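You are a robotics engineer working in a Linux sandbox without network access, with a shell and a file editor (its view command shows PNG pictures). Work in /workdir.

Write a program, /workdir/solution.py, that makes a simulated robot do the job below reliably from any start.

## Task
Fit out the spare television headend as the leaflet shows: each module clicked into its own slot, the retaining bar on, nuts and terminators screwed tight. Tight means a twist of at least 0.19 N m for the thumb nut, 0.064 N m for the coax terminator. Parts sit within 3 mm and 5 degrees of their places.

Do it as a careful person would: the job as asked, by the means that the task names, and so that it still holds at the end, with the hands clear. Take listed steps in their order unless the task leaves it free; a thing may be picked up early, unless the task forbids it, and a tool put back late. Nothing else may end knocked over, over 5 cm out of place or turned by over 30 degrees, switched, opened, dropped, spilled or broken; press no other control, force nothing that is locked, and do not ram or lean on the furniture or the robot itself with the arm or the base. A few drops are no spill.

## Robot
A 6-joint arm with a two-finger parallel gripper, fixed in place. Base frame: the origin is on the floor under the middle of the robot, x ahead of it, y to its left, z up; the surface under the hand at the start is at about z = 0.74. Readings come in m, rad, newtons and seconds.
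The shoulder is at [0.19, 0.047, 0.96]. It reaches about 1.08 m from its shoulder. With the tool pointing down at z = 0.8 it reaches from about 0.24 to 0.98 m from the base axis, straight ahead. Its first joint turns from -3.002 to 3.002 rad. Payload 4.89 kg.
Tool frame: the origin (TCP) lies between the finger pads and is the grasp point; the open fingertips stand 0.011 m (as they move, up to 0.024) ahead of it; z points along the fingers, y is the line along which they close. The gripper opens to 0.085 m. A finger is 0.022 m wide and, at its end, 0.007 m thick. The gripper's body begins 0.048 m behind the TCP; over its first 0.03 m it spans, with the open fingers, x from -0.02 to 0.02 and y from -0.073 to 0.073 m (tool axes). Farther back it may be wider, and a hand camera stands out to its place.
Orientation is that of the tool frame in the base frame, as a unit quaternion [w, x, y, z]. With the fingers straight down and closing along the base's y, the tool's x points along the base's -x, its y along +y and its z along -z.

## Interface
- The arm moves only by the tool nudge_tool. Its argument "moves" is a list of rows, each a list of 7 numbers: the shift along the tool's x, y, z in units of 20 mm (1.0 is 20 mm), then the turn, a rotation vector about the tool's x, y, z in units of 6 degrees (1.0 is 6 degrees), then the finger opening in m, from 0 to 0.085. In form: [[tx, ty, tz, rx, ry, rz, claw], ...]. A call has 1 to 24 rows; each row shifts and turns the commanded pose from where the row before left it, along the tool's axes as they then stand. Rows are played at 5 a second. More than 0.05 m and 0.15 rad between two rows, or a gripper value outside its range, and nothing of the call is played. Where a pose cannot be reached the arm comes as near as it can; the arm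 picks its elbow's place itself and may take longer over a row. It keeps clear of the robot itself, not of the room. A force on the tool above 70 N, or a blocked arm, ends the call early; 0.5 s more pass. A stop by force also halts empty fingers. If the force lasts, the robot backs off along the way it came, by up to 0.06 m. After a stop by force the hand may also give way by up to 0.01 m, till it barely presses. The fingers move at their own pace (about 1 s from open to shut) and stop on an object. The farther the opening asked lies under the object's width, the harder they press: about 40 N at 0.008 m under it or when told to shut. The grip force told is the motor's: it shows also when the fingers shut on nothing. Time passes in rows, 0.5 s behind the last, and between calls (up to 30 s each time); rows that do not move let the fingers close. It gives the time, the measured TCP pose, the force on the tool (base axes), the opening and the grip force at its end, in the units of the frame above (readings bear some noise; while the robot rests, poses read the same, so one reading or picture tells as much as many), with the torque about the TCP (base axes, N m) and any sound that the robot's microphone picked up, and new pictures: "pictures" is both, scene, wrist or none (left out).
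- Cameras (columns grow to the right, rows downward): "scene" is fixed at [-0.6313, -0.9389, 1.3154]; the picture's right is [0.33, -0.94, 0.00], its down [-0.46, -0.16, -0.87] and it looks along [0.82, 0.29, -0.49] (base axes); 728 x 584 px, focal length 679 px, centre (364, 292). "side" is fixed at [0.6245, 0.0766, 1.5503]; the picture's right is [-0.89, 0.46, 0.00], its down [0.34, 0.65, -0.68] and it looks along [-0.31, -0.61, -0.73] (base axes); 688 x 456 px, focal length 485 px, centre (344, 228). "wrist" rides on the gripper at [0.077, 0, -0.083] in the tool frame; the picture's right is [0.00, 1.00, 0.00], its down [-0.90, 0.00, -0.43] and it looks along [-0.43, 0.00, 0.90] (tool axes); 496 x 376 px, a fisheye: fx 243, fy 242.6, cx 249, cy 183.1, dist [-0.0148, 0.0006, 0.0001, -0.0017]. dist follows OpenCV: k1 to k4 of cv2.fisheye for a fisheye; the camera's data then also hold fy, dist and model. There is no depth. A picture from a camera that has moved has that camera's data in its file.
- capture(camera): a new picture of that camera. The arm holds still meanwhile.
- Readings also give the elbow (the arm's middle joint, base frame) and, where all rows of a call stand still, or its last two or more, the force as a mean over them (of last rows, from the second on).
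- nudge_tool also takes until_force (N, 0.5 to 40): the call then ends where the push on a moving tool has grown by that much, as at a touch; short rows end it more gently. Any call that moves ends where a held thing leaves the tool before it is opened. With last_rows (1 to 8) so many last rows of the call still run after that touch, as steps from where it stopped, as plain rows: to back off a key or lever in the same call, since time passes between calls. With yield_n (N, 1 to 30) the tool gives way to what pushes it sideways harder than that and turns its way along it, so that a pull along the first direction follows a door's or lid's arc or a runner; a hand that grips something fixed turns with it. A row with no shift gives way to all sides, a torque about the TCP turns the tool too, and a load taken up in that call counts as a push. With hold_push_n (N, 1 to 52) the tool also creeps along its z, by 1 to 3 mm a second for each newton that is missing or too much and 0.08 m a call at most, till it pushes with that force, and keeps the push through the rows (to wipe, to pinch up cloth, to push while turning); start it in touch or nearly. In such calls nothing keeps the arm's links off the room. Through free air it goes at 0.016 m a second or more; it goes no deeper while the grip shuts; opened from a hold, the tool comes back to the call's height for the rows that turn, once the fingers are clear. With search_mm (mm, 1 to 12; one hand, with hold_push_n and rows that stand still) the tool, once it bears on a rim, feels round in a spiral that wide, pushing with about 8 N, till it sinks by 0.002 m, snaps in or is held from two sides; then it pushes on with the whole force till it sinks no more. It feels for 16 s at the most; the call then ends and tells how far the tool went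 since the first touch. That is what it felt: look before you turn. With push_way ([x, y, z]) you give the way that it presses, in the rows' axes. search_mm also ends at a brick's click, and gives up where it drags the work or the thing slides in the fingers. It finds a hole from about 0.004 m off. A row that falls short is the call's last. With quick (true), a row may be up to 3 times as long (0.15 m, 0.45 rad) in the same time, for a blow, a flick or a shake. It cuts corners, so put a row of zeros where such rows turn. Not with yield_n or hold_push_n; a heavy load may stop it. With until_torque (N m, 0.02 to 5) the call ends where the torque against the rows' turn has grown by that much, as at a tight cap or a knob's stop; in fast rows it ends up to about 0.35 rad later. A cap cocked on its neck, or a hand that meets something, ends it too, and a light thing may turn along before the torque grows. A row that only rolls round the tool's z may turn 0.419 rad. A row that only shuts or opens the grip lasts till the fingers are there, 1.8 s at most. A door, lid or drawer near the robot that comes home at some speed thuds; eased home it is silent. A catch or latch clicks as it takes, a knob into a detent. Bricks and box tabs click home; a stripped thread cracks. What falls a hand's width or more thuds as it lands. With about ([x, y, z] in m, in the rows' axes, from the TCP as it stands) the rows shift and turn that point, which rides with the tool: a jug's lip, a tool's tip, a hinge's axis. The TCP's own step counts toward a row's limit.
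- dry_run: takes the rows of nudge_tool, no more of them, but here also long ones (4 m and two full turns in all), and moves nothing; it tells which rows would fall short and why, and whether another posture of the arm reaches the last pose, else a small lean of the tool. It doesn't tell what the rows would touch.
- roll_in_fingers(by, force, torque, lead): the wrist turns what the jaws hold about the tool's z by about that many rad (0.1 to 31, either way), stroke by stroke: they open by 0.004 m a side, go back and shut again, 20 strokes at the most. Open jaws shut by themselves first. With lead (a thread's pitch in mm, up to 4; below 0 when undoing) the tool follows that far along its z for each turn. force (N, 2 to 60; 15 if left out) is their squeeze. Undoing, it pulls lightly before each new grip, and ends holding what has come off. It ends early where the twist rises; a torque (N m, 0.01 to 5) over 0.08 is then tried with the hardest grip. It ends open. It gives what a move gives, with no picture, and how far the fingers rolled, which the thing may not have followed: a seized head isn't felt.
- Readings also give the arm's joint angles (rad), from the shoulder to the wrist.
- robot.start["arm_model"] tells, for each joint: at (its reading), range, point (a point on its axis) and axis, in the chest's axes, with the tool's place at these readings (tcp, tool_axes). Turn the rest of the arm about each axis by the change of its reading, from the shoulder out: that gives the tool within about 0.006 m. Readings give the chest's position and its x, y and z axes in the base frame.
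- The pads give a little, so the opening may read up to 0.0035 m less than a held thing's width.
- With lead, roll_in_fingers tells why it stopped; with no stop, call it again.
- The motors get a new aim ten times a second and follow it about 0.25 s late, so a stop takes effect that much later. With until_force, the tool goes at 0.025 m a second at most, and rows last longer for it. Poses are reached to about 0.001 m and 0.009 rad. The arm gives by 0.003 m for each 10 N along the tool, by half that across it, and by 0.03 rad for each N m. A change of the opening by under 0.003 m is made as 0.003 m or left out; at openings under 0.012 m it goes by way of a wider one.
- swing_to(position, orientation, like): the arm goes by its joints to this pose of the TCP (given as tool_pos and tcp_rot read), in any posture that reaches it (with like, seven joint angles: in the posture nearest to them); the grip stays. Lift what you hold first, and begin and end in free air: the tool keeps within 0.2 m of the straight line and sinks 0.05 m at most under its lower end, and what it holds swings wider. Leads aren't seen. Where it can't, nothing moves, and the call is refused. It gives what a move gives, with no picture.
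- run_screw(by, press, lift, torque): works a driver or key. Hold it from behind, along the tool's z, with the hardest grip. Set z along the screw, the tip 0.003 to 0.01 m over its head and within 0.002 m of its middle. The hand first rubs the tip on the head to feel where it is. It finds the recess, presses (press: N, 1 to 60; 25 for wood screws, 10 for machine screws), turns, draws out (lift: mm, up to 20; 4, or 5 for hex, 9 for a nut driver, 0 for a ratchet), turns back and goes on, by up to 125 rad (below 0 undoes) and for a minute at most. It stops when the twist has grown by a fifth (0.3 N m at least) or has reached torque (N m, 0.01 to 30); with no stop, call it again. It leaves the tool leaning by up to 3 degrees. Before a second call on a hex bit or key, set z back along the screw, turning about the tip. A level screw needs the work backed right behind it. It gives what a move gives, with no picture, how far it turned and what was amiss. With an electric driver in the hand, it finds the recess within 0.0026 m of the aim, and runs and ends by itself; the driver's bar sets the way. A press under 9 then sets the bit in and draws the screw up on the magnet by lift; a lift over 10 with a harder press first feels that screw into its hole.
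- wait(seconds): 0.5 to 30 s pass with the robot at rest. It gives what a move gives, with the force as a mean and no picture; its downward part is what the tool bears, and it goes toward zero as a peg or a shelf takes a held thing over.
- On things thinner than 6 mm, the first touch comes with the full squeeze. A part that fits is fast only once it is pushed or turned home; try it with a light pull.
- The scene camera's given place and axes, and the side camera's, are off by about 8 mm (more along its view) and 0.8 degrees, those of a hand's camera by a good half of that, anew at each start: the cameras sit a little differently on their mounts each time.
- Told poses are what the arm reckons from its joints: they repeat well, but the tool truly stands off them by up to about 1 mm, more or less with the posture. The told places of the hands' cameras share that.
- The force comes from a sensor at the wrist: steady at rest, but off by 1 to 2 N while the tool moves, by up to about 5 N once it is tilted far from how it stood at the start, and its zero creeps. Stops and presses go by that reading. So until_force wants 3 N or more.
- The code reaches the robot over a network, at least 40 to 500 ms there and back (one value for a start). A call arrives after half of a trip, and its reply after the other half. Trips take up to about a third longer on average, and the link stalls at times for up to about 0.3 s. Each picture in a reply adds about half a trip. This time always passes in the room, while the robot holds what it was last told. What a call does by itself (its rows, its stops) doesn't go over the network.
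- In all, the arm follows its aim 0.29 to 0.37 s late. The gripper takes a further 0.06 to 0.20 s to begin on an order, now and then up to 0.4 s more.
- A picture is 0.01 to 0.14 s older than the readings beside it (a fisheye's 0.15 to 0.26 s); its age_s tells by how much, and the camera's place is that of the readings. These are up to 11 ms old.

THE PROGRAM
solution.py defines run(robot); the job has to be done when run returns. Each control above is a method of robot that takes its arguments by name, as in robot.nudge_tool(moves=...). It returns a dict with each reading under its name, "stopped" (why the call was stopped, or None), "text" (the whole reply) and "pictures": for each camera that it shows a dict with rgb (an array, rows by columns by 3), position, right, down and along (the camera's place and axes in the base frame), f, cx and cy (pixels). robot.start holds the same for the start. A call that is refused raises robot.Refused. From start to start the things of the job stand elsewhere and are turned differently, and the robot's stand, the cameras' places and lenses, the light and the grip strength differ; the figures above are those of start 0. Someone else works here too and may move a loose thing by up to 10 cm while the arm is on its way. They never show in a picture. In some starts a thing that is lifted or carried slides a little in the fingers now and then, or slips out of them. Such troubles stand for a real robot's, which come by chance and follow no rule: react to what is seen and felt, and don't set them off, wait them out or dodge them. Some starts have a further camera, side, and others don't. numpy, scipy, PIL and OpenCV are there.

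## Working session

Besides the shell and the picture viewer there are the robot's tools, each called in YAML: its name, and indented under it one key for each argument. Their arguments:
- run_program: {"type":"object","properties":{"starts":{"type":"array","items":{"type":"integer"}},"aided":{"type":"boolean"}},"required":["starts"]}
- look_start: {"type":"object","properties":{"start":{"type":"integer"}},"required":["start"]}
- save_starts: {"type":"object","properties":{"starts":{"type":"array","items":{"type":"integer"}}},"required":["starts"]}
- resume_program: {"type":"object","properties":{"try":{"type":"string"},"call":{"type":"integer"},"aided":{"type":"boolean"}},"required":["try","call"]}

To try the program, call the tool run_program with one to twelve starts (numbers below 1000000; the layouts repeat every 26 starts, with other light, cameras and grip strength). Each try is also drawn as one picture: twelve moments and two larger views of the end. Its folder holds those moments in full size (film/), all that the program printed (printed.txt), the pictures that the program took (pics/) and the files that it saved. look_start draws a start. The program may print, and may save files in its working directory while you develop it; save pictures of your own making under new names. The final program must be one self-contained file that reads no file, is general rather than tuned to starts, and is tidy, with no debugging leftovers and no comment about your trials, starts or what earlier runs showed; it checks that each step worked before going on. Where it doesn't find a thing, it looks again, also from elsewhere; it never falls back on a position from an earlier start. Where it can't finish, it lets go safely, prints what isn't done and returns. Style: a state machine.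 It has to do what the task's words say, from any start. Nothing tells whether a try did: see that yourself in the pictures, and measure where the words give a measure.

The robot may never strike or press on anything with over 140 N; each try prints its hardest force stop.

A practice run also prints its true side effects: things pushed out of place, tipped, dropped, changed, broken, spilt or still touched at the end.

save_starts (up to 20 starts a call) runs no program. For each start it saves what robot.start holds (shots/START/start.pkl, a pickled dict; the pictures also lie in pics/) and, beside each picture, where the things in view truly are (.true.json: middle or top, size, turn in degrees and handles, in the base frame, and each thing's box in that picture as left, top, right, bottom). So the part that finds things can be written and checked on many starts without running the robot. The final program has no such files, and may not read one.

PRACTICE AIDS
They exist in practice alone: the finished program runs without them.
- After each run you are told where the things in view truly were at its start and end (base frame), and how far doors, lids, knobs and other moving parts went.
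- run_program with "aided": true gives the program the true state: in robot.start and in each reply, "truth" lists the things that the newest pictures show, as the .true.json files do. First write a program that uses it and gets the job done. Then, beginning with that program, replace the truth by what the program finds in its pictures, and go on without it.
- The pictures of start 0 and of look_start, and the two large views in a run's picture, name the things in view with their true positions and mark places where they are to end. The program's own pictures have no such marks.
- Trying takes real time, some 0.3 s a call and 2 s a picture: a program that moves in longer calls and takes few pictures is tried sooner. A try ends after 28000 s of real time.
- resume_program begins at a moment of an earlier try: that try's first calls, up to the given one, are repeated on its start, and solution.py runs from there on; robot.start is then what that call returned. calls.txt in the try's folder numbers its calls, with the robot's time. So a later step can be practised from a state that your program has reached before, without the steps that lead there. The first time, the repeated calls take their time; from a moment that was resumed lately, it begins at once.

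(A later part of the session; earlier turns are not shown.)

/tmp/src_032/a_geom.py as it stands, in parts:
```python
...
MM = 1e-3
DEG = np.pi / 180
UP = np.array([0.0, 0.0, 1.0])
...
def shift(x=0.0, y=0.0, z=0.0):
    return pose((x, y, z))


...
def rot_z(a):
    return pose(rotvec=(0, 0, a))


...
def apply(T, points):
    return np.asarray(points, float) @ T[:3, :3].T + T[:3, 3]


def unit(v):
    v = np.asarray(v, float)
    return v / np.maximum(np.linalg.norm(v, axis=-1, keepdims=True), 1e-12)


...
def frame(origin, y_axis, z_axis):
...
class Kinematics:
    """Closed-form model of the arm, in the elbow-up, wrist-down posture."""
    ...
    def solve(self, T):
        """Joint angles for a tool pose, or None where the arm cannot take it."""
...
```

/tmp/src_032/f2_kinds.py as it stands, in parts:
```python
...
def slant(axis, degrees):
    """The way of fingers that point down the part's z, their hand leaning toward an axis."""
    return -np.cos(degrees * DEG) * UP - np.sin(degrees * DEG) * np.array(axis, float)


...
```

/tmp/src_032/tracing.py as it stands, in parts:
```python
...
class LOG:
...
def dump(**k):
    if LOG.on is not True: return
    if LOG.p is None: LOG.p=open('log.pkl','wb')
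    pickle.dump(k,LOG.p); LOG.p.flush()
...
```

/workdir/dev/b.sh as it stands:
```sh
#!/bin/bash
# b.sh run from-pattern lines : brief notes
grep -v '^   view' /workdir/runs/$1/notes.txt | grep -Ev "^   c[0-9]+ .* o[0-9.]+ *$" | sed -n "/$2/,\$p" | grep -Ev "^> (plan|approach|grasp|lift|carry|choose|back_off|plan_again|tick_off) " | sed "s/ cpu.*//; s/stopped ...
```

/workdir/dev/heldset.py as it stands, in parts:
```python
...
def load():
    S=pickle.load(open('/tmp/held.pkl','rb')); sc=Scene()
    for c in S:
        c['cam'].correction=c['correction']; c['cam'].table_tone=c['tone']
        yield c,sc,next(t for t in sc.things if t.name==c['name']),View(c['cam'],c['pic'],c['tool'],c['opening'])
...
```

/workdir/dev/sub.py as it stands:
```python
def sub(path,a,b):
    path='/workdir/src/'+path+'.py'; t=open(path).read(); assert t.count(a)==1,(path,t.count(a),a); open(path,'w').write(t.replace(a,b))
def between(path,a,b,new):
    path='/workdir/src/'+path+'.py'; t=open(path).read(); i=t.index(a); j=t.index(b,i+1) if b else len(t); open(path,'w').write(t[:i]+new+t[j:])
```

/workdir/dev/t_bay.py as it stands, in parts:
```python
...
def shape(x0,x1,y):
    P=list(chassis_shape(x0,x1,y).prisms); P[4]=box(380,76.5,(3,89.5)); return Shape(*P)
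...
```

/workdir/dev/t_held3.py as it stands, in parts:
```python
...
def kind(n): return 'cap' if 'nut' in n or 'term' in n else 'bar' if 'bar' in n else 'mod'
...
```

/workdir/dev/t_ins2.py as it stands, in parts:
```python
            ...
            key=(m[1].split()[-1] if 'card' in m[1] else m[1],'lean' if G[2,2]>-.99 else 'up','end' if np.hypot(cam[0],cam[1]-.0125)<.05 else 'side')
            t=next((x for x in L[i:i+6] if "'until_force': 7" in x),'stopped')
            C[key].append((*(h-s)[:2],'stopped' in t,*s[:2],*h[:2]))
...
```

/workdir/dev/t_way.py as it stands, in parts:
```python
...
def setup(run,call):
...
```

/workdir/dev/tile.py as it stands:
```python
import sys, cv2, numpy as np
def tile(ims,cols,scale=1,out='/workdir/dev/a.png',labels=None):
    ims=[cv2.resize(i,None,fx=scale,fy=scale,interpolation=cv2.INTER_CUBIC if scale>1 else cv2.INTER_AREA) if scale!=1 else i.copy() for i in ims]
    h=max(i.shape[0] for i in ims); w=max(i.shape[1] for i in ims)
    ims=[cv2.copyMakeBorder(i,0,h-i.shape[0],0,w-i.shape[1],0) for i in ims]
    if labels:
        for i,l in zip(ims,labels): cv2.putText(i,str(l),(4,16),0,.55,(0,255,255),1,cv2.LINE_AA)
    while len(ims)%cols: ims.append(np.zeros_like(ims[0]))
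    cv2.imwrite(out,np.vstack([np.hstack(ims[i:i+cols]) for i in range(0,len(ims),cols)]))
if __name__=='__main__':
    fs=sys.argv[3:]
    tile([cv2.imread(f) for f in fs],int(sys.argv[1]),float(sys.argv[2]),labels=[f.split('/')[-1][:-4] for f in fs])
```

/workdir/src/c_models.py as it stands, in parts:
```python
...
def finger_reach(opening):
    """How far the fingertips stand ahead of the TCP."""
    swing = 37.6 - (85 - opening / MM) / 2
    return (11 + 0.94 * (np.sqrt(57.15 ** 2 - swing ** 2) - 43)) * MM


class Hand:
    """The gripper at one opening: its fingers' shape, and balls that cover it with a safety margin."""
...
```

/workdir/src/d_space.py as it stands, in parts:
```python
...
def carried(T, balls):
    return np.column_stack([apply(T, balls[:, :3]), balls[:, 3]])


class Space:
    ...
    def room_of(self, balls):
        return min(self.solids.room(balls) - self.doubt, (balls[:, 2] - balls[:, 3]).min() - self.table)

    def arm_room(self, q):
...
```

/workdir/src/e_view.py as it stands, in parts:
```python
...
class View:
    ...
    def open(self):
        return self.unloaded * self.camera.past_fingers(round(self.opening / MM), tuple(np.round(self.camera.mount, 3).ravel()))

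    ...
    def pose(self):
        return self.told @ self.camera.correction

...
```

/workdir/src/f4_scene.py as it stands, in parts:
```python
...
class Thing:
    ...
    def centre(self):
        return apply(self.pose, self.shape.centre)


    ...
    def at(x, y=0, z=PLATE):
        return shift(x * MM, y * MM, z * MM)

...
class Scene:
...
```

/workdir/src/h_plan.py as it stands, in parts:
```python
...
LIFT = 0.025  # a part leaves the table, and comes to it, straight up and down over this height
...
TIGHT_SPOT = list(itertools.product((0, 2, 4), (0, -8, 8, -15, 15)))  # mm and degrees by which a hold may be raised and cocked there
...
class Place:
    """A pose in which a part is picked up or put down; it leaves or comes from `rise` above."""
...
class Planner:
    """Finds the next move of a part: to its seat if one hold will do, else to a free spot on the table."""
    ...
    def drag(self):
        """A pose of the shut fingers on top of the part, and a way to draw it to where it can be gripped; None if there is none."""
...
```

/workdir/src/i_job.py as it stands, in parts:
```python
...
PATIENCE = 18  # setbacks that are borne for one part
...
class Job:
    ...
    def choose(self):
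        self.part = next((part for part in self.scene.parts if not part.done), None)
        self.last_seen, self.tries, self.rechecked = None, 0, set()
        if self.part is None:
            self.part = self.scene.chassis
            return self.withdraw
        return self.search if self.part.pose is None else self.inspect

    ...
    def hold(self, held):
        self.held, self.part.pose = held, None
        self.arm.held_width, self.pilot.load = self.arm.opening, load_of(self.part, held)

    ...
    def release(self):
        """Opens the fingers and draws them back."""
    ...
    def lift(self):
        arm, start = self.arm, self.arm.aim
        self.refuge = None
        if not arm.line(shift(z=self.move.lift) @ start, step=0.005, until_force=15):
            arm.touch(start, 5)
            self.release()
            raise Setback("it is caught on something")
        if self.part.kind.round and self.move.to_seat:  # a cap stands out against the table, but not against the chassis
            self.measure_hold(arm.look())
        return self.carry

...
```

```bash
cd /workdir; W=190 dev/b.sh 035_start167 'inspect front term' 60
```

```text
> inspect front terminator t1477
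  follow front terminator 0.77 at[462,89,7] tilt90 moved 1.4 TRUE[2.0,0.6,-0.0]
  hole 0.019099181625936268 None
  level front terminator 1.00 at[462,89,7] tilt90 moved 0.0 TRUE[42.9,89.6,-0.4]
  plan cost 2.57 stops 1 grasp 18 w15 lift 0.025
  confirm front terminator 0.00 at[462,89,7] tilt90 moved 0.1 TRUE[42.8,89.7,-0.4]
!! front terminator: it is not where it was
   c336 p[1019.3,185.1,829.1] d[0.1,-0.2,-0.6] F[1.4,1.1,-0.2] o0.0331 {uf25}  
> inspect front terminator t1515
  follow front terminator 0.00 at[462,88,7] tilt90 moved 20.8 TRUE[43.6,90.0,-0.4]
  find front terminator 0.82 at[428,181,7] tilt90 moved 114.6 TRUE[1.6,1.4,-0.2]
  follow module stand 0.93 at[297,71,17] tilt0 moved 1.0 TRUE[1.1,0.4,0.6]
!! front terminator: it is not where it was
   c341 p[1044.3,208.6,833.0] d[-0.1,-0.0,0.0] F[0.5,0.7,-0.9] o0.0851 {uf25}  
> inspect front terminator t1533
  follow front terminator 0.90 at[428,181,6] tilt90 moved 20.5 TRUE[1.3,1.0,0.5]
  hole None 0.8301908955408317
  level front terminator 1.00 at[428,181,7] tilt90 moved 0.0 TRUE[1.7,1.0,-0.4]
> drag front terminator t1553
!! front terminator: the hand could not get at it
   c346 p[1056.2,295.1,869.4] d[-0.7,-0.1,0.2] F[0.9,0.8,-0.6] o0.0851 {uf25}  
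> inspect front terminator t1558
  follow front terminator 0.90 at[428,181,7] tilt90 moved 20.1 TRUE[1.7,1.0,0.3]
  hole None 0.7661117199088707
  level front terminator 1.00 at[428,181,7] tilt90 moved 0.0 TRUE[1.6,1.1,-0.4]
> drag front terminator t1577
!! front terminator: the hand could not get at it
   c351 p[1056.4,294.9,869.3] d[-0.1,-0.2,-0.5] F[0.9,1.2,-0.4] o0.0851 {uf25}  
> inspect front terminator t1582
  follow front terminator 0.85 at[428,181,7] tilt90 moved 20.3 TRUE[1.4,1.0,0.3]
  hole None 0.7663547723068227
  level front terminator 1.00 at[428,181,7] tilt90 moved 0.0 TRUE[1.5,1.0,-0.4]
> drag front terminator t1601
!! front terminator: the hand could not get at it
   c356 p[1056.8,295.7,869.1] d[0.0,0.1,-0.4] F[1.0,0.3,-0.2] o0.0851 {uf25}  
> inspect front terminator t1606
  follow front terminator 0.90 at[428,181,7] tilt90 moved 20.1 TRUE[1.3,1.0,0.4]
  hole None 0.823729620825326
  level front terminator 1.00 at[428,181,7] tilt90 moved 0.0 TRUE[1.5,1.0,-0.4]
> drag front terminator t1625
!! front terminator: the hand could not get at it
   c361 p[1056.5,294.7,869.9] d[-0.1,-0.5,0.2] F[0.6,0.6,0.0] o0.0851 {uf25}  
> inspect front terminator t1630
  follow front terminator 0.87 at[428,181,6] tilt90 moved 0.9 TRUE[1.5,1.0,0.5]
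  hole 0.7764420739272668 None
  level front terminator 1.00 at[428,181,7] tilt90 moved 0.0 TRUE[1.5,1.2,-0.4]
> drag front terminator t1647
!! front terminator: the hand could not get at it
   c366 p[1059.5,230.3,845.5] d[0.0,0.1,-0.0] F[1.0,0.6,1.1] o0.0851 {uf25}  
> inspect front terminator t1651
  follow front terminator 0.91 at[428,181,7] tilt90 moved 20.2 TRUE[1.5,0.9,0.4]
  hole None 0.8715551537394273
  level front terminator 1.00 at[428,181,7] tilt90 moved 0.0 TRUE[1.5,1.0,-0.4]
> drag front terminator t1671
!! front terminator: the hand could not get at it
   c371 p[1056.7,294.8,869.6] d[0.1,-0.5,0.1] F[0.7,0.8,-0.2] o0.0851 {uf25}  
> inspect front terminator t1676
  follow front terminator 0.91 at[428,181,7] tilt90 moved 20.3 TRUE[1.4,0.8,0.2]
  hole None 0.815474964909999
  level front terminator 1.00 at[428,181,7] tilt90 moved 0.0 TRUE[1.5,0.9,-0.4]
```

View /workdir/runs/035_start167/film.png

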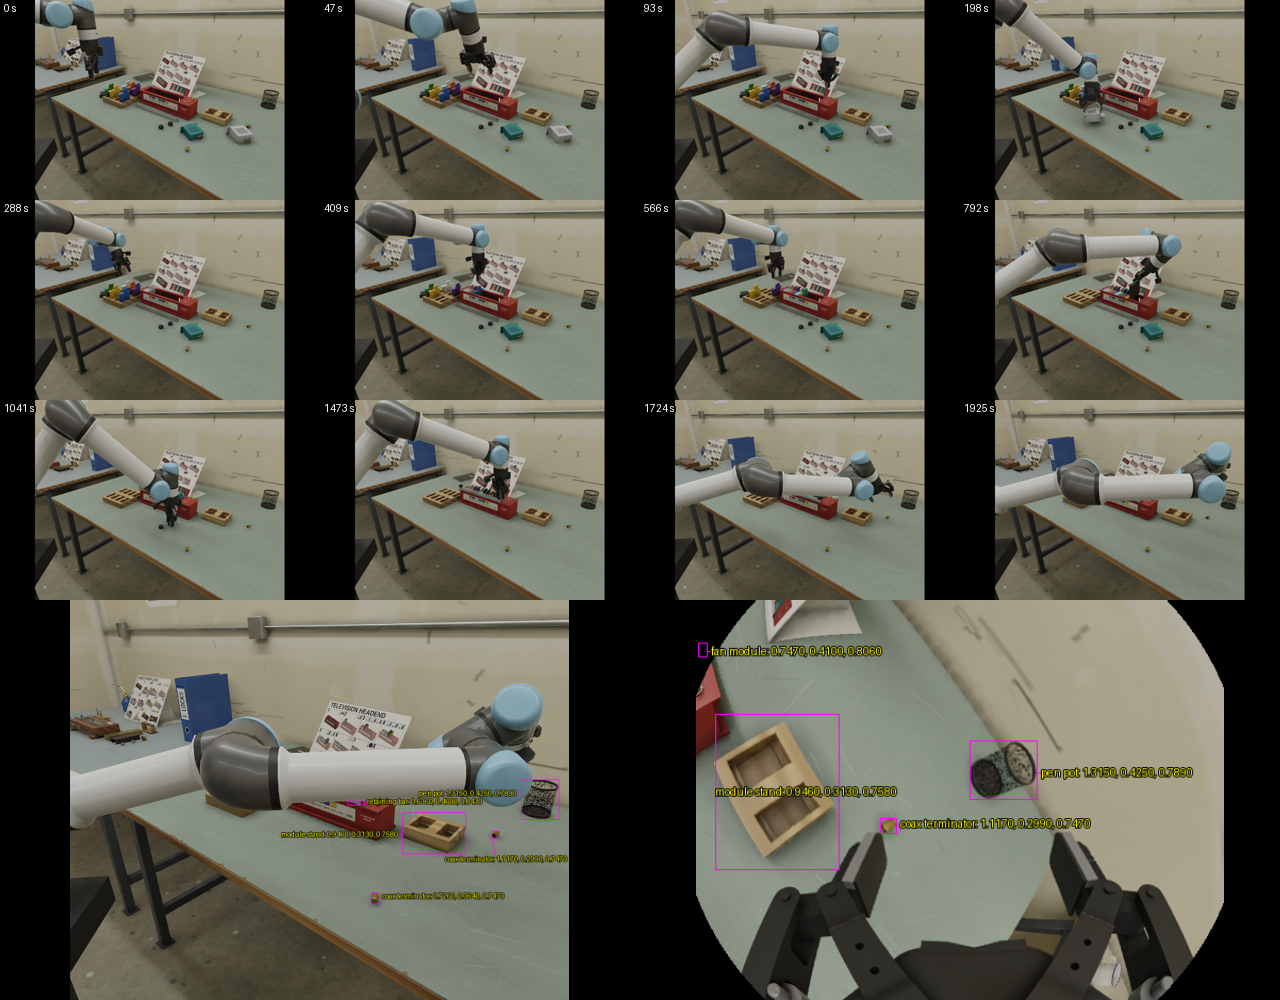

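save_starts:
  starts: [167,170,168,175,173]

```text
shots/167: start.pkl, pics/000_scene.true.json, pics/000_wrist.true.json, pics/000_side.true.json
shots/170: start.pkl, pics/000_scene.true.json, pics/000_wrist.true.json, pics/000_side.true.json
shots/168: start.pkl, pics/000_scene.true.json, pics/000_wrist.true.json, pics/000_side.true.json
shots/175: start.pkl, pics/000_scene.true.json, pics/000_wrist.true.json, pics/000_side.true.json
shots/173: start.pkl, pics/000_scene.true.json, pics/000_wrist.true.json, pics/000_side.true.json
```

```bash
cd /workdir/dev && cat > t_far.py <<'EOF'
from t_way import *
R,kin,sc,t,vs=setup('035_start167',345)
print(t.name,t.centre,t.pose[:3,2].round(2),kin.base,kin.upper,kin.fore,kin.offset,kin.wrist,kin.hand,kin.limits.round(2).tolist())
print([(T[:3,3].round(2),(s.high*1e3).round()) for s,T in sc.clutter])
pickle.dump((kin,dict(table=sc.table,floor=sc.floor,bare=sc.bare,limits=sc.limits,clutter=sc.clutter,rim=sc.rim),t.name,{x.name:x.pose for x in sc.things}),open('far.pkl','wb'))
space=sc.space(kin,t)
out=unit((t.centre-kin.base)*(1,1,0)); print('out',np.degrees(np.arctan2(out[1],out[0])),'axis',np.degrees(np.arctan2(t.pose[1,2],t.pose[0,2])))
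for lean in (30,40,50,55,60,65,70,75):
    row=[]
    for az in range(-60,61,15):
        d=rot_z(az*DEG)[:3,:3]@out
        T=frame(np.r_[t.centre[:2],sc.table],np.cross(UP,d),slant(-d,lean))
        if T[2,0]<0: T=T@rot_z(np.pi)
        T=T@shift(z=-finger_reach(0.02))
        T=shift(z=sc.table+0.002-apply(T,Hand.at(0.02).shape.corners)[:,2].min())@T
        q=kin.solve(T)
        row.append('     -      ' if q is None else f"{q[2]:.2f}/{space.room_of(carried(T,Hand.at(0.033).balls))*1e3:3.0f}/{space.arm_room(q)*1e3:3.0f}")
    print(lean,' | '.join(row))
EOF
OMP_NUM_THREADS=1 python t_far.py
```

```text
front terminator [1.115 0.298 0.747] [ 0.73  0.68 -0.  ] [ 0.06 -0.    0.96] 0.4250220359007291 0.3920340415684339 0.13406440000000003 0.10000508000000001 0.2420370400000002 [[-2.97, 2.97], [-1.66, 1.95], [0.03, 2.86], [-1.15, 4.76], [-2.97, 2.97], [-3.05, 3.05]]
[(array([1.32, 0.42, 0.74]), array([ 40.,  40., 130.])), (array([0.58, 1.1 , 0.74]), array([107.,  79., 130.])), (array([0.91, 0.66, 0.74]), array([ 90.,  58., 130.]))]
out 15.77493729654679 axis 42.864745825920416
30      -       |      -       |      -       |      -       |      -       |      -       |      -       |      -       |      -      
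40      -       |      -       |      -       |      -       |      -       |      -       |      -       |      -       |      -      
50      -       |      -       |      -       |      -       |      -       |      -       |      -       |      -       |      -      
55      -       |      -       |      -       |      -       |      -       |      -       |      -       |      -       |      -      
60      -       |      -       |      -       |      -       |      -       |      -       |      -       |      -       |      -      
65      -       |      -       |      -       |      -       |      -       |      -       |      -       |      -       |      -      
70      -       |      -       |      -       |      -       |      -       |      -       |      -       |      -       |      -      
75      -       |      -       |      -       |      -       |      -       |      -       |      -       |      -       |      -      
```

```bash
cd /workdir && W=200 dev/b.sh 035_start170 'start_thread left' 42; echo ------; W=200 dev/b.sh 035_start168 'start_thread front' 24
```

```text
> start_thread left thumb nut t974
   c278 p[725.6,74.2,884.8] d[-0.3,0.3,5.9] F[0.1,0.0,-0.3] o0.0253 {uf3} STOP 
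  on thread 5.9 of 9.1
> catch_thread left thumb nut t979
   c279 p[726.5,75.2,878.3] d[-0.1,0.4,-6.5] F[-1.3,-0.5,3.3] o0.0256 {'hold_push_n': 6}  
   c280 p[724.7,74.6,877.7] d[-0.5,-0.9,-0.6] F[-0.9,-3.1,5.3] o0.0256 {'hold_push_n': 6}  
   c281 p[724.7,74.6,877.7] d[0.0,0.0,-12.0] F[-0.4,-0.7,-0.3] o0.0256 {uf3} STOP 
  caught -1.2 -1.2
> screw left thumb nut t991
   c283 p[725.7,74.5,875.8] d[0.0,0.0,0.0] F[-1.3,-0.3,-1.8] o0.0387 {'roll': 1}  {'fingers rolled': 12.008, 'strokes': 5}
  screw -3.1 hand -3.1 off [-0.2  0.6] tilt 1.3
   c285 p[725.8,74.1,878.9] d[0.0,0.0,0.0] F[-1.1,0.1,-0.9] o0.0378 {'roll': 1}  {'fingers rolled': 12.008, 'strokes': 5}
  screw -5.0 hand 0.0 off [-0.1  0.2] tilt 1.1
!! left thumb nut: it did not come tight
   c289 p[726.1,73.8,938.9] d[0.5,-0.2,-0.1] F[-0.7,0.0,-0.6] o0.0435 {uf25}  
> inspect left thumb nut t1102
  follow left thumb nut 0.92 at[-175,-44,118] tilt1 moved 0.7 TRUE[0.1,0.6,1.5]
  follow card stand 0.98 at[-332,60,17] tilt0 moved 0.8 TRUE[-0.7,0.0,0.2]
  hole None -0.026932374255433267
  polish left thumb nut 1.00 at[-175,-44,118] tilt2 moved 0.0 TRUE[0.1,0.6,1.4]
> take_to_screw left thumb nut t1112
   c295 p[725.5,74.8,878.0] d[-0.4,0.4,-0.4] F[-0.8,0.0,-0.6] o0.0432 {uf6}  
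> screw left thumb nut t1120
   c296 p[725.5,74.8,877.2] d[0.0,0.0,0.0] F[-1.2,0.2,-1.0] o0.0387 {'roll': 1} the twist at the wrist rose to the torque asked for {'fingers rolled': 10.263, 'strokes': 6}
  screw -1.6 hand -0.8 off [-0.3 -0.5] tilt 0.4
> inspect right thumb nut t1174
  follow right thumb nut 0.95 at[285,-223,7] tilt2 moved 2.4 TRUE[-0.3,0.4,0.7]
  hole None -0.03368470041873062
  level right thumb nut 1.00 at[285,-223,8] tilt0 moved 0.0 TRUE[-0.3,0.5,-1.1]
  plan cost 0.43 stops 0 grasp 0 w25 lift 0.025
  confirm right thumb nut 0.82 at[285,-224,8] tilt0 moved 0.9 TRUE[0.6,0.4,-1.0]
  level right thumb nut 1.00 at[285,-223,8] tilt0 moved 0.0 TRUE[-0.3,0.5,-1.1]
   c305 p[547.1,-386.0,768.7] d[-0.2,-0.5,-0.2] F[-0.8,0.9,-0.5] o0.0432 {uf6}  
   c307 p[546.7,-385.8,793.8] d[-0.6,-0.3,-0.1] F[-1.3,0.7,-1.6] o0.0253 {uf15}  
  held right thumb nut 0.70 at[286,-224,33] tilt1 slid[0.5,-0.4,0.4][0.0,0.5,0.0] TRUE[0.1,-0.1,0.2]
  sight chassis 0.94 at[1,0,59] tilt0 moved 0.6 TRUE[-0.2,0.7,-0.9]
> start_thread right thumb nut t1210
   c310 p[726.0,-225.1,885.6] d[-0.7,0.4,7.1] F[-2.3,0.5,-1.1] o0.025 {uf3} STOP 
  on thread 7.1 of 9.1
> catch_thread right thumb nut t1214
   c311 p[727.2,-223.8,884.7] d[1.0,0.3,-0.9] F[-1.7,1.3,5.4] o0.0243 {'hold_push_n': 6}  
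   c312 p[724.3,-224.5,884.2] d[-1.5,0.2,-0.5] F[-3.8,3.9,3.9] o0.0243 {'hold_push_n': 6}  
------
> start_thread front terminator t1629
   c396 p[601.1,-462.1,873.9] d[-0.5,-0.2,4.1] F[0.3,1.0,1.7] o0.0147 {uf3} STOP 
  on thread 4.1 of 9.0
> catch_thread front terminator t1634
   c397 p[600.1,-464.4,873.8] d[0.3,0.1,-0.1] F[-0.8,-0.2,4.9] o0.0147 {'hold_push_n': 6}  
   c398 p[610.5,-465.7,874.0] d[2.0,0.8,0.2] F[2.4,1.2,6.6] o0.0147 {'hold_push_n': 6}  
   c399 p[608.9,-465.9,883.1] d[-1.6,-0.2,-2.9] F[0.3,1.2,0.1] o0.0147 {uf3}  
!! front terminator: its thread did not catch
   c400 p[604.4,-463.9,886.5] d[-1.3,-0.1,-2.6] F[0.5,0.2,0.1] o0.0147 {uf4}  
   c401 p[599.8,-462.4,888.5] d[-1.7,-0.2,-3.3] F[0.5,0.7,0.5] o0.0147 {uf4}  
  from hand cost 0.67 stops 1 swing 0
  held front terminator 0.95 at[169,-203,33] tilt0 slid[0.1,0.3,-0.5][-0.0,-0.2,-0.0] TRUE[-0.6,2.7,4.4]
> put_down front terminator t1656
   c403 p[417.6,-463.9,779.4] d[-1.4,0.7,-0.9] F[0.3,0.7,0.6] o0.0147 {uf10}  
   c404 p[417.4,-464.0,769.6] d[-1.6,0.6,7.3] F[0.5,0.7,1.5] o0.0147 {uf3} STOP 
> inspect front terminator t1665
  follow front terminator 0.81 at[167,-203,6] tilt179 moved 20.7 TRUE[-0.7,0.1,3.5]
  hole -0.2952440674262995 None
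  level front terminator 1.00 at[166,-202,10] tilt0 moved 0.0 TRUE[-1.4,-1.1,-0.7]
  plan cost 0.67 stops 0 grasp 0 w15 lift 0.025
  confirm front terminator 0.82 at[166,-202,10] tilt0 moved 0.6 TRUE[-0.9,-1.2,-0.7]
  level front terminator 1.00 at[166,-202,10] tilt0 moved 0.0 TRUE[-1.1,-1.1,-0.7]
   c413 p[417.9,-464.2,770.2] d[-0.2,0.7,0.8] F[-0.5,0.2,0.4] o0.0324 {uf6}  
   c415 p[418.4,-464.5,794.8] d[0.3,0.4,0.4] F[-0.3,0.6,0.0] o0.0147 {uf15}  
```

```bash
cd /workdir && grep -v '^   view' runs/035_start175/notes.txt | sed -n '/inspect front term/,$p' | grep -E "^> (grasp|lift|carry|put_down|start_thread)|plan cost|!!|^   c[0-9]+ |level|polish|held" | awk '/> grasp/{g=1} /!!/{print; g=0} g||/plan cost|level|polish/' | sed "s/ cpu.*//; s/ r\[[-0-9,]*\]//; s/'until_force': /uf/" | cut -c1-190 | head -64
```

```text
  level front terminator 1.00 at[524,-35,7] tilt90 moved 0.0 TRUE[0.2,-2.1,-1.5]
  plan cost 2.29 stops 1 grasp 18 w15 lift 0.025
  level front terminator 1.00 at[524,-35,7] tilt90 moved 0.0 TRUE[0.1,-2.1,-1.5]
> grasp front terminator t1436 w2486
   c334 t1437.4 n1 p[74.4,-885.8,800.6] d[0.5,-0.2,0.4] F[-0.7,3.0,1.7] o0.0335   
   c335 t1441.0 n14 p[54.2,-910.4,768.3] d[0.3,-0.1,-0.1] F[-0.4,2.9,2.0] o0.0335 {uf6}  
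   c336 t1442.5 n1 p[54.2,-910.4,768.3] d[0.3,-0.1,-0.1] F[-0.4,3.1,2.1] o0.0147   
> lift front terminator t1442 w2492
   c337 t1444.5 n6 p[54.1,-910.4,792.6] d[0.2,-0.1,-0.8] F[-0.4,2.8,1.0] o0.0147 {uf15}  
> carry front terminator t1444 w2496
   c338 t1446.6 n15 p[47.9,-904.0,812.8] d[36.4,-122.9,-1.5] F[0.0,2.7,1.7] o0.0053  stopped in row 6: the held thing left the tool; the commanded pose is now the measured one 
!! front terminator: it slipped out of the fingers
  level front terminator 1.00 at[436,-19,7] tilt90 moved 0.0 TRUE[-0.6,-2.4,-1.5]
  plan cost 2.55 stops 2 grasp 14 w20 lift 0.025
  level front terminator 1.00 at[436,-19,7] tilt90 moved 0.0 TRUE[-0.6,-2.5,-1.5]
> grasp front terminator t1531 w2639
   c352 t1532.1 n1 p[116.7,-872.5,817.3] d[0.1,0.0,-0.3] F[-0.1,1.2,0.6] o0.038   
   c353 t1535.8 n14 p[116.9,-872.5,772.1] d[0.3,0.0,-0.5] F[-0.1,1.1,0.8] o0.038 {uf6}  
   c354 t1537.2 n1 p[117.0,-872.5,772.4] d[0.4,0.0,-0.2] F[-0.2,1.3,1.2] o0.02   
> lift front terminator t1537 w2645
   c355 t1538.7 n6 p[117.0,-872.9,794.1] d[0.4,-0.4,-3.5] F[-0.1,1.5,0.2] o0.01 {uf15} stopped in row 6: the held thing left the tool; the commanded pose is now the measured one 
!! front terminator: it slipped out of the fingers
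  level front terminator 1.00 at[423,-16,7] tilt90 moved 0.0 TRUE[0.0,-2.7,-1.5]
  plan cost 2.55 stops 2 grasp 14 w20 lift 0.025
  level front terminator 1.00 at[423,-16,7] tilt90 moved 0.0 TRUE[0.1,-2.9,-1.5]
> grasp front terminator t1620 w2766
   c369 t1621.3 n1 p[128.3,-864.3,817.4] d[0.4,0.8,-0.2] F[-0.1,1.1,0.8] o0.0375   
   c370 t1624.8 n14 p[128.2,-864.6,772.3] d[0.3,0.5,-0.3] F[0.2,1.2,1.1] o0.0375 {uf6}  
   c371 t1626.4 n1 p[128.3,-864.5,772.5] d[0.4,0.6,-0.1] F[0.3,1.3,1.3] o0.02   
> lift front terminator t1626 w2772
   c372 t1628.4 n6 p[128.0,-864.3,797.2] d[0.1,0.8,-0.4] F[-0.1,1.1,0.1] o0.02 {uf15}  
> carry front terminator t1628 w2775
   c373 t1630.4 n14 p[128.3,-864.6,815.5] d[0.3,0.4,18.2] F[-0.3,1.5,1.1] o0.0095  stopped in row 7: the held thing left the tool; the commanded pose is now the measured one 
!! front terminator: it slipped out of the fingers
  level front terminator 1.00 at[396,-11,10] tilt0 moved 0.0 TRUE[0.5,-1.8,-1.2]
  plan cost 0.67 stops 0 grasp 0 w15 lift 0.025
  level front terminator 1.00 at[396,-10,10] tilt0 moved 0.0 TRUE[0.3,-1.9,-1.2]
> grasp front terminator t1662 w2820
   c383 t1663.1 n1 p[150.4,-850.5,815.3] d[-0.3,-0.4,0.4] F[-0.5,1.7,0.6] o0.0333   
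   c384 t1666.7 n14 p[150.2,-850.0,770.5] d[-0.5,0.1,0.6] F[-0.3,1.0,1.1] o0.0333 {uf6}  
   c385 t1668.2 n1 p[150.2,-850.0,770.5] d[-0.5,0.1,0.6] F[-0.3,1.1,1.1] o0.0147   
> lift front terminator t1668 w2825
   c386 t1670.2 n6 p[150.4,-850.0,795.6] d[-0.3,0.1,0.7] F[-0.2,1.5,0.3] o0.0147 {uf15}  
  held front terminator 0.74 at[396,-10,34] tilt0 slid[-0.1,0.5,0.7][-0.0,0.1,-0.0] TRUE[-0.8,-1.8,-0.6]
> carry front terminator t1670 w2830
   c387 t1676.4 n22 p[308.9,-683.7,888.6] d[0.4,0.0,0.4] F[-0.1,1.2,0.7] o0.0147   
> start_thread front terminator t1676 w2841
   c388 t1677.6 n1 p[308.9,-683.7,888.6] d[0.3,-0.2,0.3] F[-0.1,1.4,0.7] o0.0147   
   c389 t1680.7 n17 p[308.7,-683.6,873.7] d[0.1,-0.1,7.4] F[0.5,1.1,0.3] o0.0147 {uf3} stopped in row 13: the force on the tool changed by as much as was asked; the commanded pose now lies o
   c390 t1682.0 n3 p[308.7,-683.8,869.1] d[0.0,0.0,-4.6] F[-0.3,0.3,0.8] o0.0147 {'hold_push_n': 6}  
   c391 t1687.4 n23 p[310.2,-685.4,868.6] d[0.5,-1.7,-0.5] F[1.8,-6.2,5.4] o0.014 {'hold_push_n': 6}  
   c392 t1688.6 n11 p[310.2,-685.4,868.6] d[0.0,0.0,-12.0] F[0.6,-1.9,0.6] o0.014 {uf3} stopped in row 3: the force on the tool changed by as much as was asked; the commanded pose now lies o
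   c393 t1689.5 n1 p[310.2,-685.4,868.6] d[0.0,0.0,0.0] F[1.8,-6.0,-0.2] o0.014   
   c394 t1740.8 n0 p[309.9,-685.4,867.2] d[0.0,0.0,0.0] F[-0.2,1.2,0.7] o0.022 {'roll': 1}  {'fingers rolled': 12.008, 'strokes': 5}
   c395 t1742.2 n3 p[309.9,-685.4,867.2] d[0.0,0.0,0.1] F[-0.2,1.2,0.7] o0.022   
   c396 t1789.7 n0 p[309.6,-685.3,866.2] d[0.0,0.0,0.0] F[-0.1,1.2,0.8] o0.022 {'roll': 1} the twist at the wrist rose to the torque asked for {'fingers rolled': 9.163, 'strokes': 5}
   c397 t1791.0 n1 p[309.6,-685.3,866.2] d[0.0,0.0,0.0] F[-0.0,1.3,0.9] o0.0333   
   c398 t1793.0 n6 p[309.7,-685.1,907.0] d[0.1,0.2,0.8] F[0.1,1.2,0.6] o0.0333   
   c399 t1797.2 n11 p[88.0,-704.0,822.1] d[-0.1,-0.7,0.6] F[0.7,-0.0,0.3] o0.0333   
   c400 t1799.0 n1 p[88.1,-704.0,822.1] d[0.0,-0.3,0.3] F[0.9,0.0,0.3] o0.0853   
   c401 t1803.0 n11 p[126.7,-702.8,830.5] d[0.6,-0.3,0.3] F[-0.5,1.6,1.2] o0.0853   
   c402 t1809.0 n18 p[103.8,-732.4,812.4] d[0.1,-0.5,-0.2] F[1.1,0.5,-0.4] o0.0853   
   c403 t1814.1 n14 p[88.8,-725.4,801.6] d[0.5,0.2,-0.1] F[-0.1,0.5,0.8] o0.0853   
   c404 t1817.7 n14 p[96.0,-675.8,809.3] d[0.0,-0.2,0.0] F[-0.3,0.4,1.6] o0.0853   
```

```bash
cd /workdir/dev && OMP_NUM_THREADS=1 python - <<'EOF'
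from rec import *
import json,os
for s in sorted(map(int,os.listdir('/workdir/shots'))):
    if s>25 and s not in (167,154,145): continue
    kin=Kinematics(pickle.load(open(f'/workdir/shots/{s}/start.pkl','rb')))
    th={}
    for f in glob.glob(f'/workdir/shots/{s}/pics/*.true.json'):
        j=json.load(open(f)); j=j if isinstance(j,list) else j.get('things',j)
        for t in j:
            c=t.get('centre') or t.get('middle')
            if c and t['name'].split()[-1] in('module','card','filler','bar','nut','terminator'): th[(t['name'],tuple(c))]=np.linalg.norm((np.array(c)-kin.base)[:2])
    top=sorted(th.items(),key=lambda kv:-kv[1])[:3]
    print(s,kin.base.round(2),[(k[0].split()[-1],round(v,2)) for k,v in top])
EOF
```

```text
0 [0.06 0.   0.96] [('bar', np.float64(0.94)), ('module', np.float64(0.94)), ('terminator', np.float64(0.87))]
1 [0.06 0.   0.96] [('module', np.float64(0.89)), ('module', np.float64(0.87)), ('nut', np.float64(0.79))]
2 [0.06 0.   0.96] [('nut', np.float64(0.97)), ('terminator', np.float64(0.96)), ('terminator', np.float64(0.92))]
3 [ 0.06 -0.    0.96] [('card', np.float64(0.83)), ('card', np.float64(0.81)), ('card', np.float64(0.81))]
4 [0.06 0.   0.96] [('module', np.float64(1.01)), ('module', np.float64(0.96)), ('terminator', np.float64(0.88))]
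5 [0.06 0.   0.96] [('module', np.float64(1.0)), ('terminator', np.float64(0.93)), ('nut', np.float64(0.84))]
6 [0.06 0.   0.96] [('module', np.float64(0.96)), ('module', np.float64(0.88)), ('filler', np.float64(0.86))]
7 [0.06 0.   0.96] [('module', np.float64(0.93)), ('terminator', np.float64(0.86)), ('bar', np.float64(0.85))]
8 [0.06 0.   0.96] [('card', np.float64(0.9)), ('card', np.float64(0.87)), ('terminator', np.float64(0.86))]
9 [0.06 0.   0.96] [('card', np.float64(0.91)), ('card', np.float64(0.88)), ('card', np.float64(0.86))]
10 [0.06 0.   0.96] [('module', np.float64(0.88)), ('terminator', np.float64(0.8)), ('module', np.float64(0.76))]
11 [0.06 0.   0.96] [('terminator', np.float64(1.04)), ('module', np.float64(0.93)), ('card', np.float64(0.78))]
12 [0.06 0.   0.96] [('module', np.float64(0.97)), ('module', np.float64(0.85)), ('terminator', np.float64(0.8))]
13 [0.06 0.   0.96] [('module', np.float64(0.98)), ('terminator', np.float64(0.98)), ('terminator', np.float64(0.91))]
14 [0.06 0.   0.96] [('module', np.float64(0.98)), ('terminator', np.float64(0.88)), ('card', np.float64(0.86))]
15 [ 0.06 -0.    0.96] [('nut', np.float64(0.89)), ('module', np.float64(0.89)), ('card', np.float64(0.78))]
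16 [0.06 0.   0.96] [('nut', np.float64(1.0)), ('terminator', np.float64(0.99)), ('module', np.float64(0.93))]
17 [ 0.06 -0.    0.96] [('terminator', np.float64(1.01)), ('terminator', np.float64(1.0)), ('nut', np.float64(0.93))]
18 [0.06 0.   0.96] [('module', np.float64(1.03)), ('module', np.float64(0.93)), ('terminator', np.float64(0.89))]
19 [ 0.06 -0.    0.96] [('module', np.float64(0.98)), ('terminator', np.float64(0.93)), ('nut', np.float64(0.9))]
20 [0.06 0.   0.96] [('nut', np.float64(0.95)), ('module', np.float64(0.86)), ('card', np.float64(0.78))]
21 [0.06 0.   0.96] [('nut', np.float64(0.99)), ('card', np.float64(0.81)), ('card', np.float64(0.8))]
22 [0.06 0.   0.96] [('module', np.float64(0.97)), ('module', np.float64(0.95)), ('card', np.float64(0.84))]
23 [0.06 0.   0.96] [('module', np.float64(1.02)), ('nut', np.float64(0.97)), ('nut', np.float64(0.86))]
24 [0.06 0.   0.96] [('module', np.float64(1.0)), ('card', np.float64(0.89)), ('card', np.float64(0.89))]
25 [0.06 0.   0.96] [('nut', np.float64(1.01)), ('module', np.float64(0.93)), ('module', np.float64(0.9))]
145 [0.06 0.   0.96] [('nut', np.float64(0.89)), ('module', np.float64(0.89)), ('card', np.float64(0.78))]
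154 [0.06 0.   0.96] [('module', np.float64(1.0)), ('card', np.float64(0.89)), ('card', np.float64(0.89))]
167 [ 0.06 -0.    0.96] [('terminator', np.float64(1.04)), ('module', np.float64(0.93)), ('card', np.float64(0.78))]
```

```bash
cd /workdir/dev && cat > t_reach.py <<'EOF'
from rec import *
LOG.on=False
kin,d,name,poses=pickle.load(open('far.pkl','rb'))
def scene():
    sc=Scene(); sc.__dict__.update(d); sc.clutter=[]
    sc.chassis.pose=poses['chassis']
    return sc
which=sys.argv[1]; rs=eval(sys.argv[2])
for r in rs:
    row=[]
    for k,yaw in enumerate(np.arange(0,360 if 'module' in which or 'filler' in which else 180,30) if 'nut' not in which else (0,1)):
        sc=scene(); t=next(p for p in sc.parts if which in p.name)
        rest=t.kind.rests[2 if 'term' in which else k%2 if 'nut' in which else 0]
        t.pose=shift(kin.base[0]+r,0,sc.table)@rot_z(yaw*DEG)@rest
        P=Planner(sc,kin,t)
        src=Place(t,P.space,t.pose,LIFT); tight=copy.copy(P.space); tight.doubt=-MM; src2=Place(t,tight,t.pose,LIFT,TIGHT_SPOT)
        n=sum(src.hold(g).cost<np.inf for g in t.kind.grasps)
        if n: row.append(f'g{n}')
        elif any(src2.hold(g).cost<np.inf for g in t.kind.grasps): row.append('T')
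        else:
            s=P.drag(); row.append('-' if s is None else f'D{s[1][0]*1e3:.0f}')
    print(which,r,' '.join(f'{x:>4}' for x in row),flush=True)
EOF
(OMP_NUM_THREADS=1 timeout 200 python t_reach.py "front term" "(1.0,1.02,1.04,1.05,1.06,1.07,1.08)" > c0.txt 2>&1; OMP_NUM_THREADS=1 timeout 100 python t_reach.py "left thumb nut" "(1.0,1.02,1.04,1.05,1.06,1.07,1.08)" >> c0.txt 2>&1) &
OMP_NUM_THREADS=1 timeout 240 python t_reach.py "power module" "(1.03,1.05,1.07,1.09,1.11,1.13)" > c1.txt 2>&1; wait; cat c0.txt c1.txt
```

```text
front term 1.0   g2   g4   g7   g2   g4   g4
front term 1.02   g2   g4   g4   g2   g4   g4
front term 1.04   g2   g2    T   g2    T   g2
front term 1.05   g1   g2    T D-52    T   g2
front term 1.06   g1    T D-60 D-52 D-60    T
front term 1.07   g1    T D-60 D-52 D-60    T
front term 1.08 D-52    T D-60 D-52 D-60 D-60
left thumb nut 1.0   g5   g5
left thumb nut 1.02   g4   g4
left thumb nut 1.04   g3   g3
left thumb nut 1.05   g2   g2
left thumb nut 1.06   g1   g1
left thumb nut 1.07   g1   g1
left thumb nut 1.08 D-60 D-52
power module 1.03   g5  g10   g2   g1    T   g2   g1   g2   g4   g2   g4   g6
power module 1.05   g3   g6    T D-52 D-60    T   g1    T   g4   g2   g4   g6
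power module 1.07   g3   g6    T D-60 D-60 D-60 D-52 D-60   g2   g2    T   g4
power module 1.09   g3   g4 D-60 D-60   D0 D-60 D-30 D-60    T   g1 D-60    T
power module 1.11   g2    T    -    -    -    -    -    -    -    -    -    -
power module 1.13    -    -    -    -    -    -    -    -    -    -    -    -
```

```bash
cd /workdir/dev && python - <<'EOF'
from sub import *
sub('i_job','''        self.part = next((part for part in self.scene.parts if not part.done), None)
''','''        """The next part. Where one has been given up, only its twin may still follow, as the steps have their order."""
        left = [part for part in self.scene.parts if not part.done]
        self.part = next((part for part in left if part.kind is left[0].kind and part.setbacks < PATIENCE), None)
''')
sub('i_job','''            self.release()
        return self.withdraw
''','''            self.release()
        return self.withdraw if self.part is self.scene.chassis else self.choose
''')
EOF
cd /workdir && sed -n '/def after/,$p' src/i_job.py | head -50; echo '{}' > dev/cfg.json && python dev/build.py dev && cp -r src /tmp/src_036
```

```text
    def after(self, trouble):
        part = self.part
        print(f"{part.name}: {trouble}")
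        note(f"!! {part.name}: {trouble}")  # BUILD-DROP
        part.setbacks += 1
        self.rechecked = set()
        if isinstance(trouble, Dropped):
            self.last_seen = apply(self.arm.tool @ self.held, part.shape.centre)
            self.forget_load()
            self.arm.claw = min(self.move.grasp.gape, 0.085)
        elif self.attempt is not None:
            part.failed.append(self.attempt)
        self.attempt = None
        return self.back_off if part.setbacks < PATIENCE + 3 else self.finish

    def back_off(self):
        """Draws the hand back. A part that does not come along is let go where it sticks."""
        arm, part = self.arm, self.part
        refuge, self.refuge = shift(z=0.02) @ arm.aim if self.refuge is None else self.refuge, None
        if self.held is None:
            arm.line(refuge, step=0.008, until_force=25)
        elif arm.touch(refuge, 4 if part.thread else 15) and self.move.to_seat and gap(arm.tool @ self.held, self.goal())[0] < part.hover:
            self.release()
        if part.setbacks >= PATIENCE:
            return self.give_up
        if part is self.scene.chassis:
            return self.find_chassis
        if self.held is not None:
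            return self.plan_again
        return self.search if part.pose is None else self.inspect

    def give_up(self):
        """Puts down what the hand holds."""
        if self.held is not None:
            self.move = Planner(self.scene, self.arm.kin, self.part).from_hand(self.move.grasp, self.held, True) or self.move
            self.pilot.travel([self.over_goal()], until_force=15)
            self.arm.touch(shift(z=self.scene.table - self.arm.aim[2, 3]) @ self.arm.aim, 6)
            self.release()
        return self.withdraw if self.part is self.scene.chassis else self.choose


def run(robot):
    Job(robot).run()
2435 lines
```

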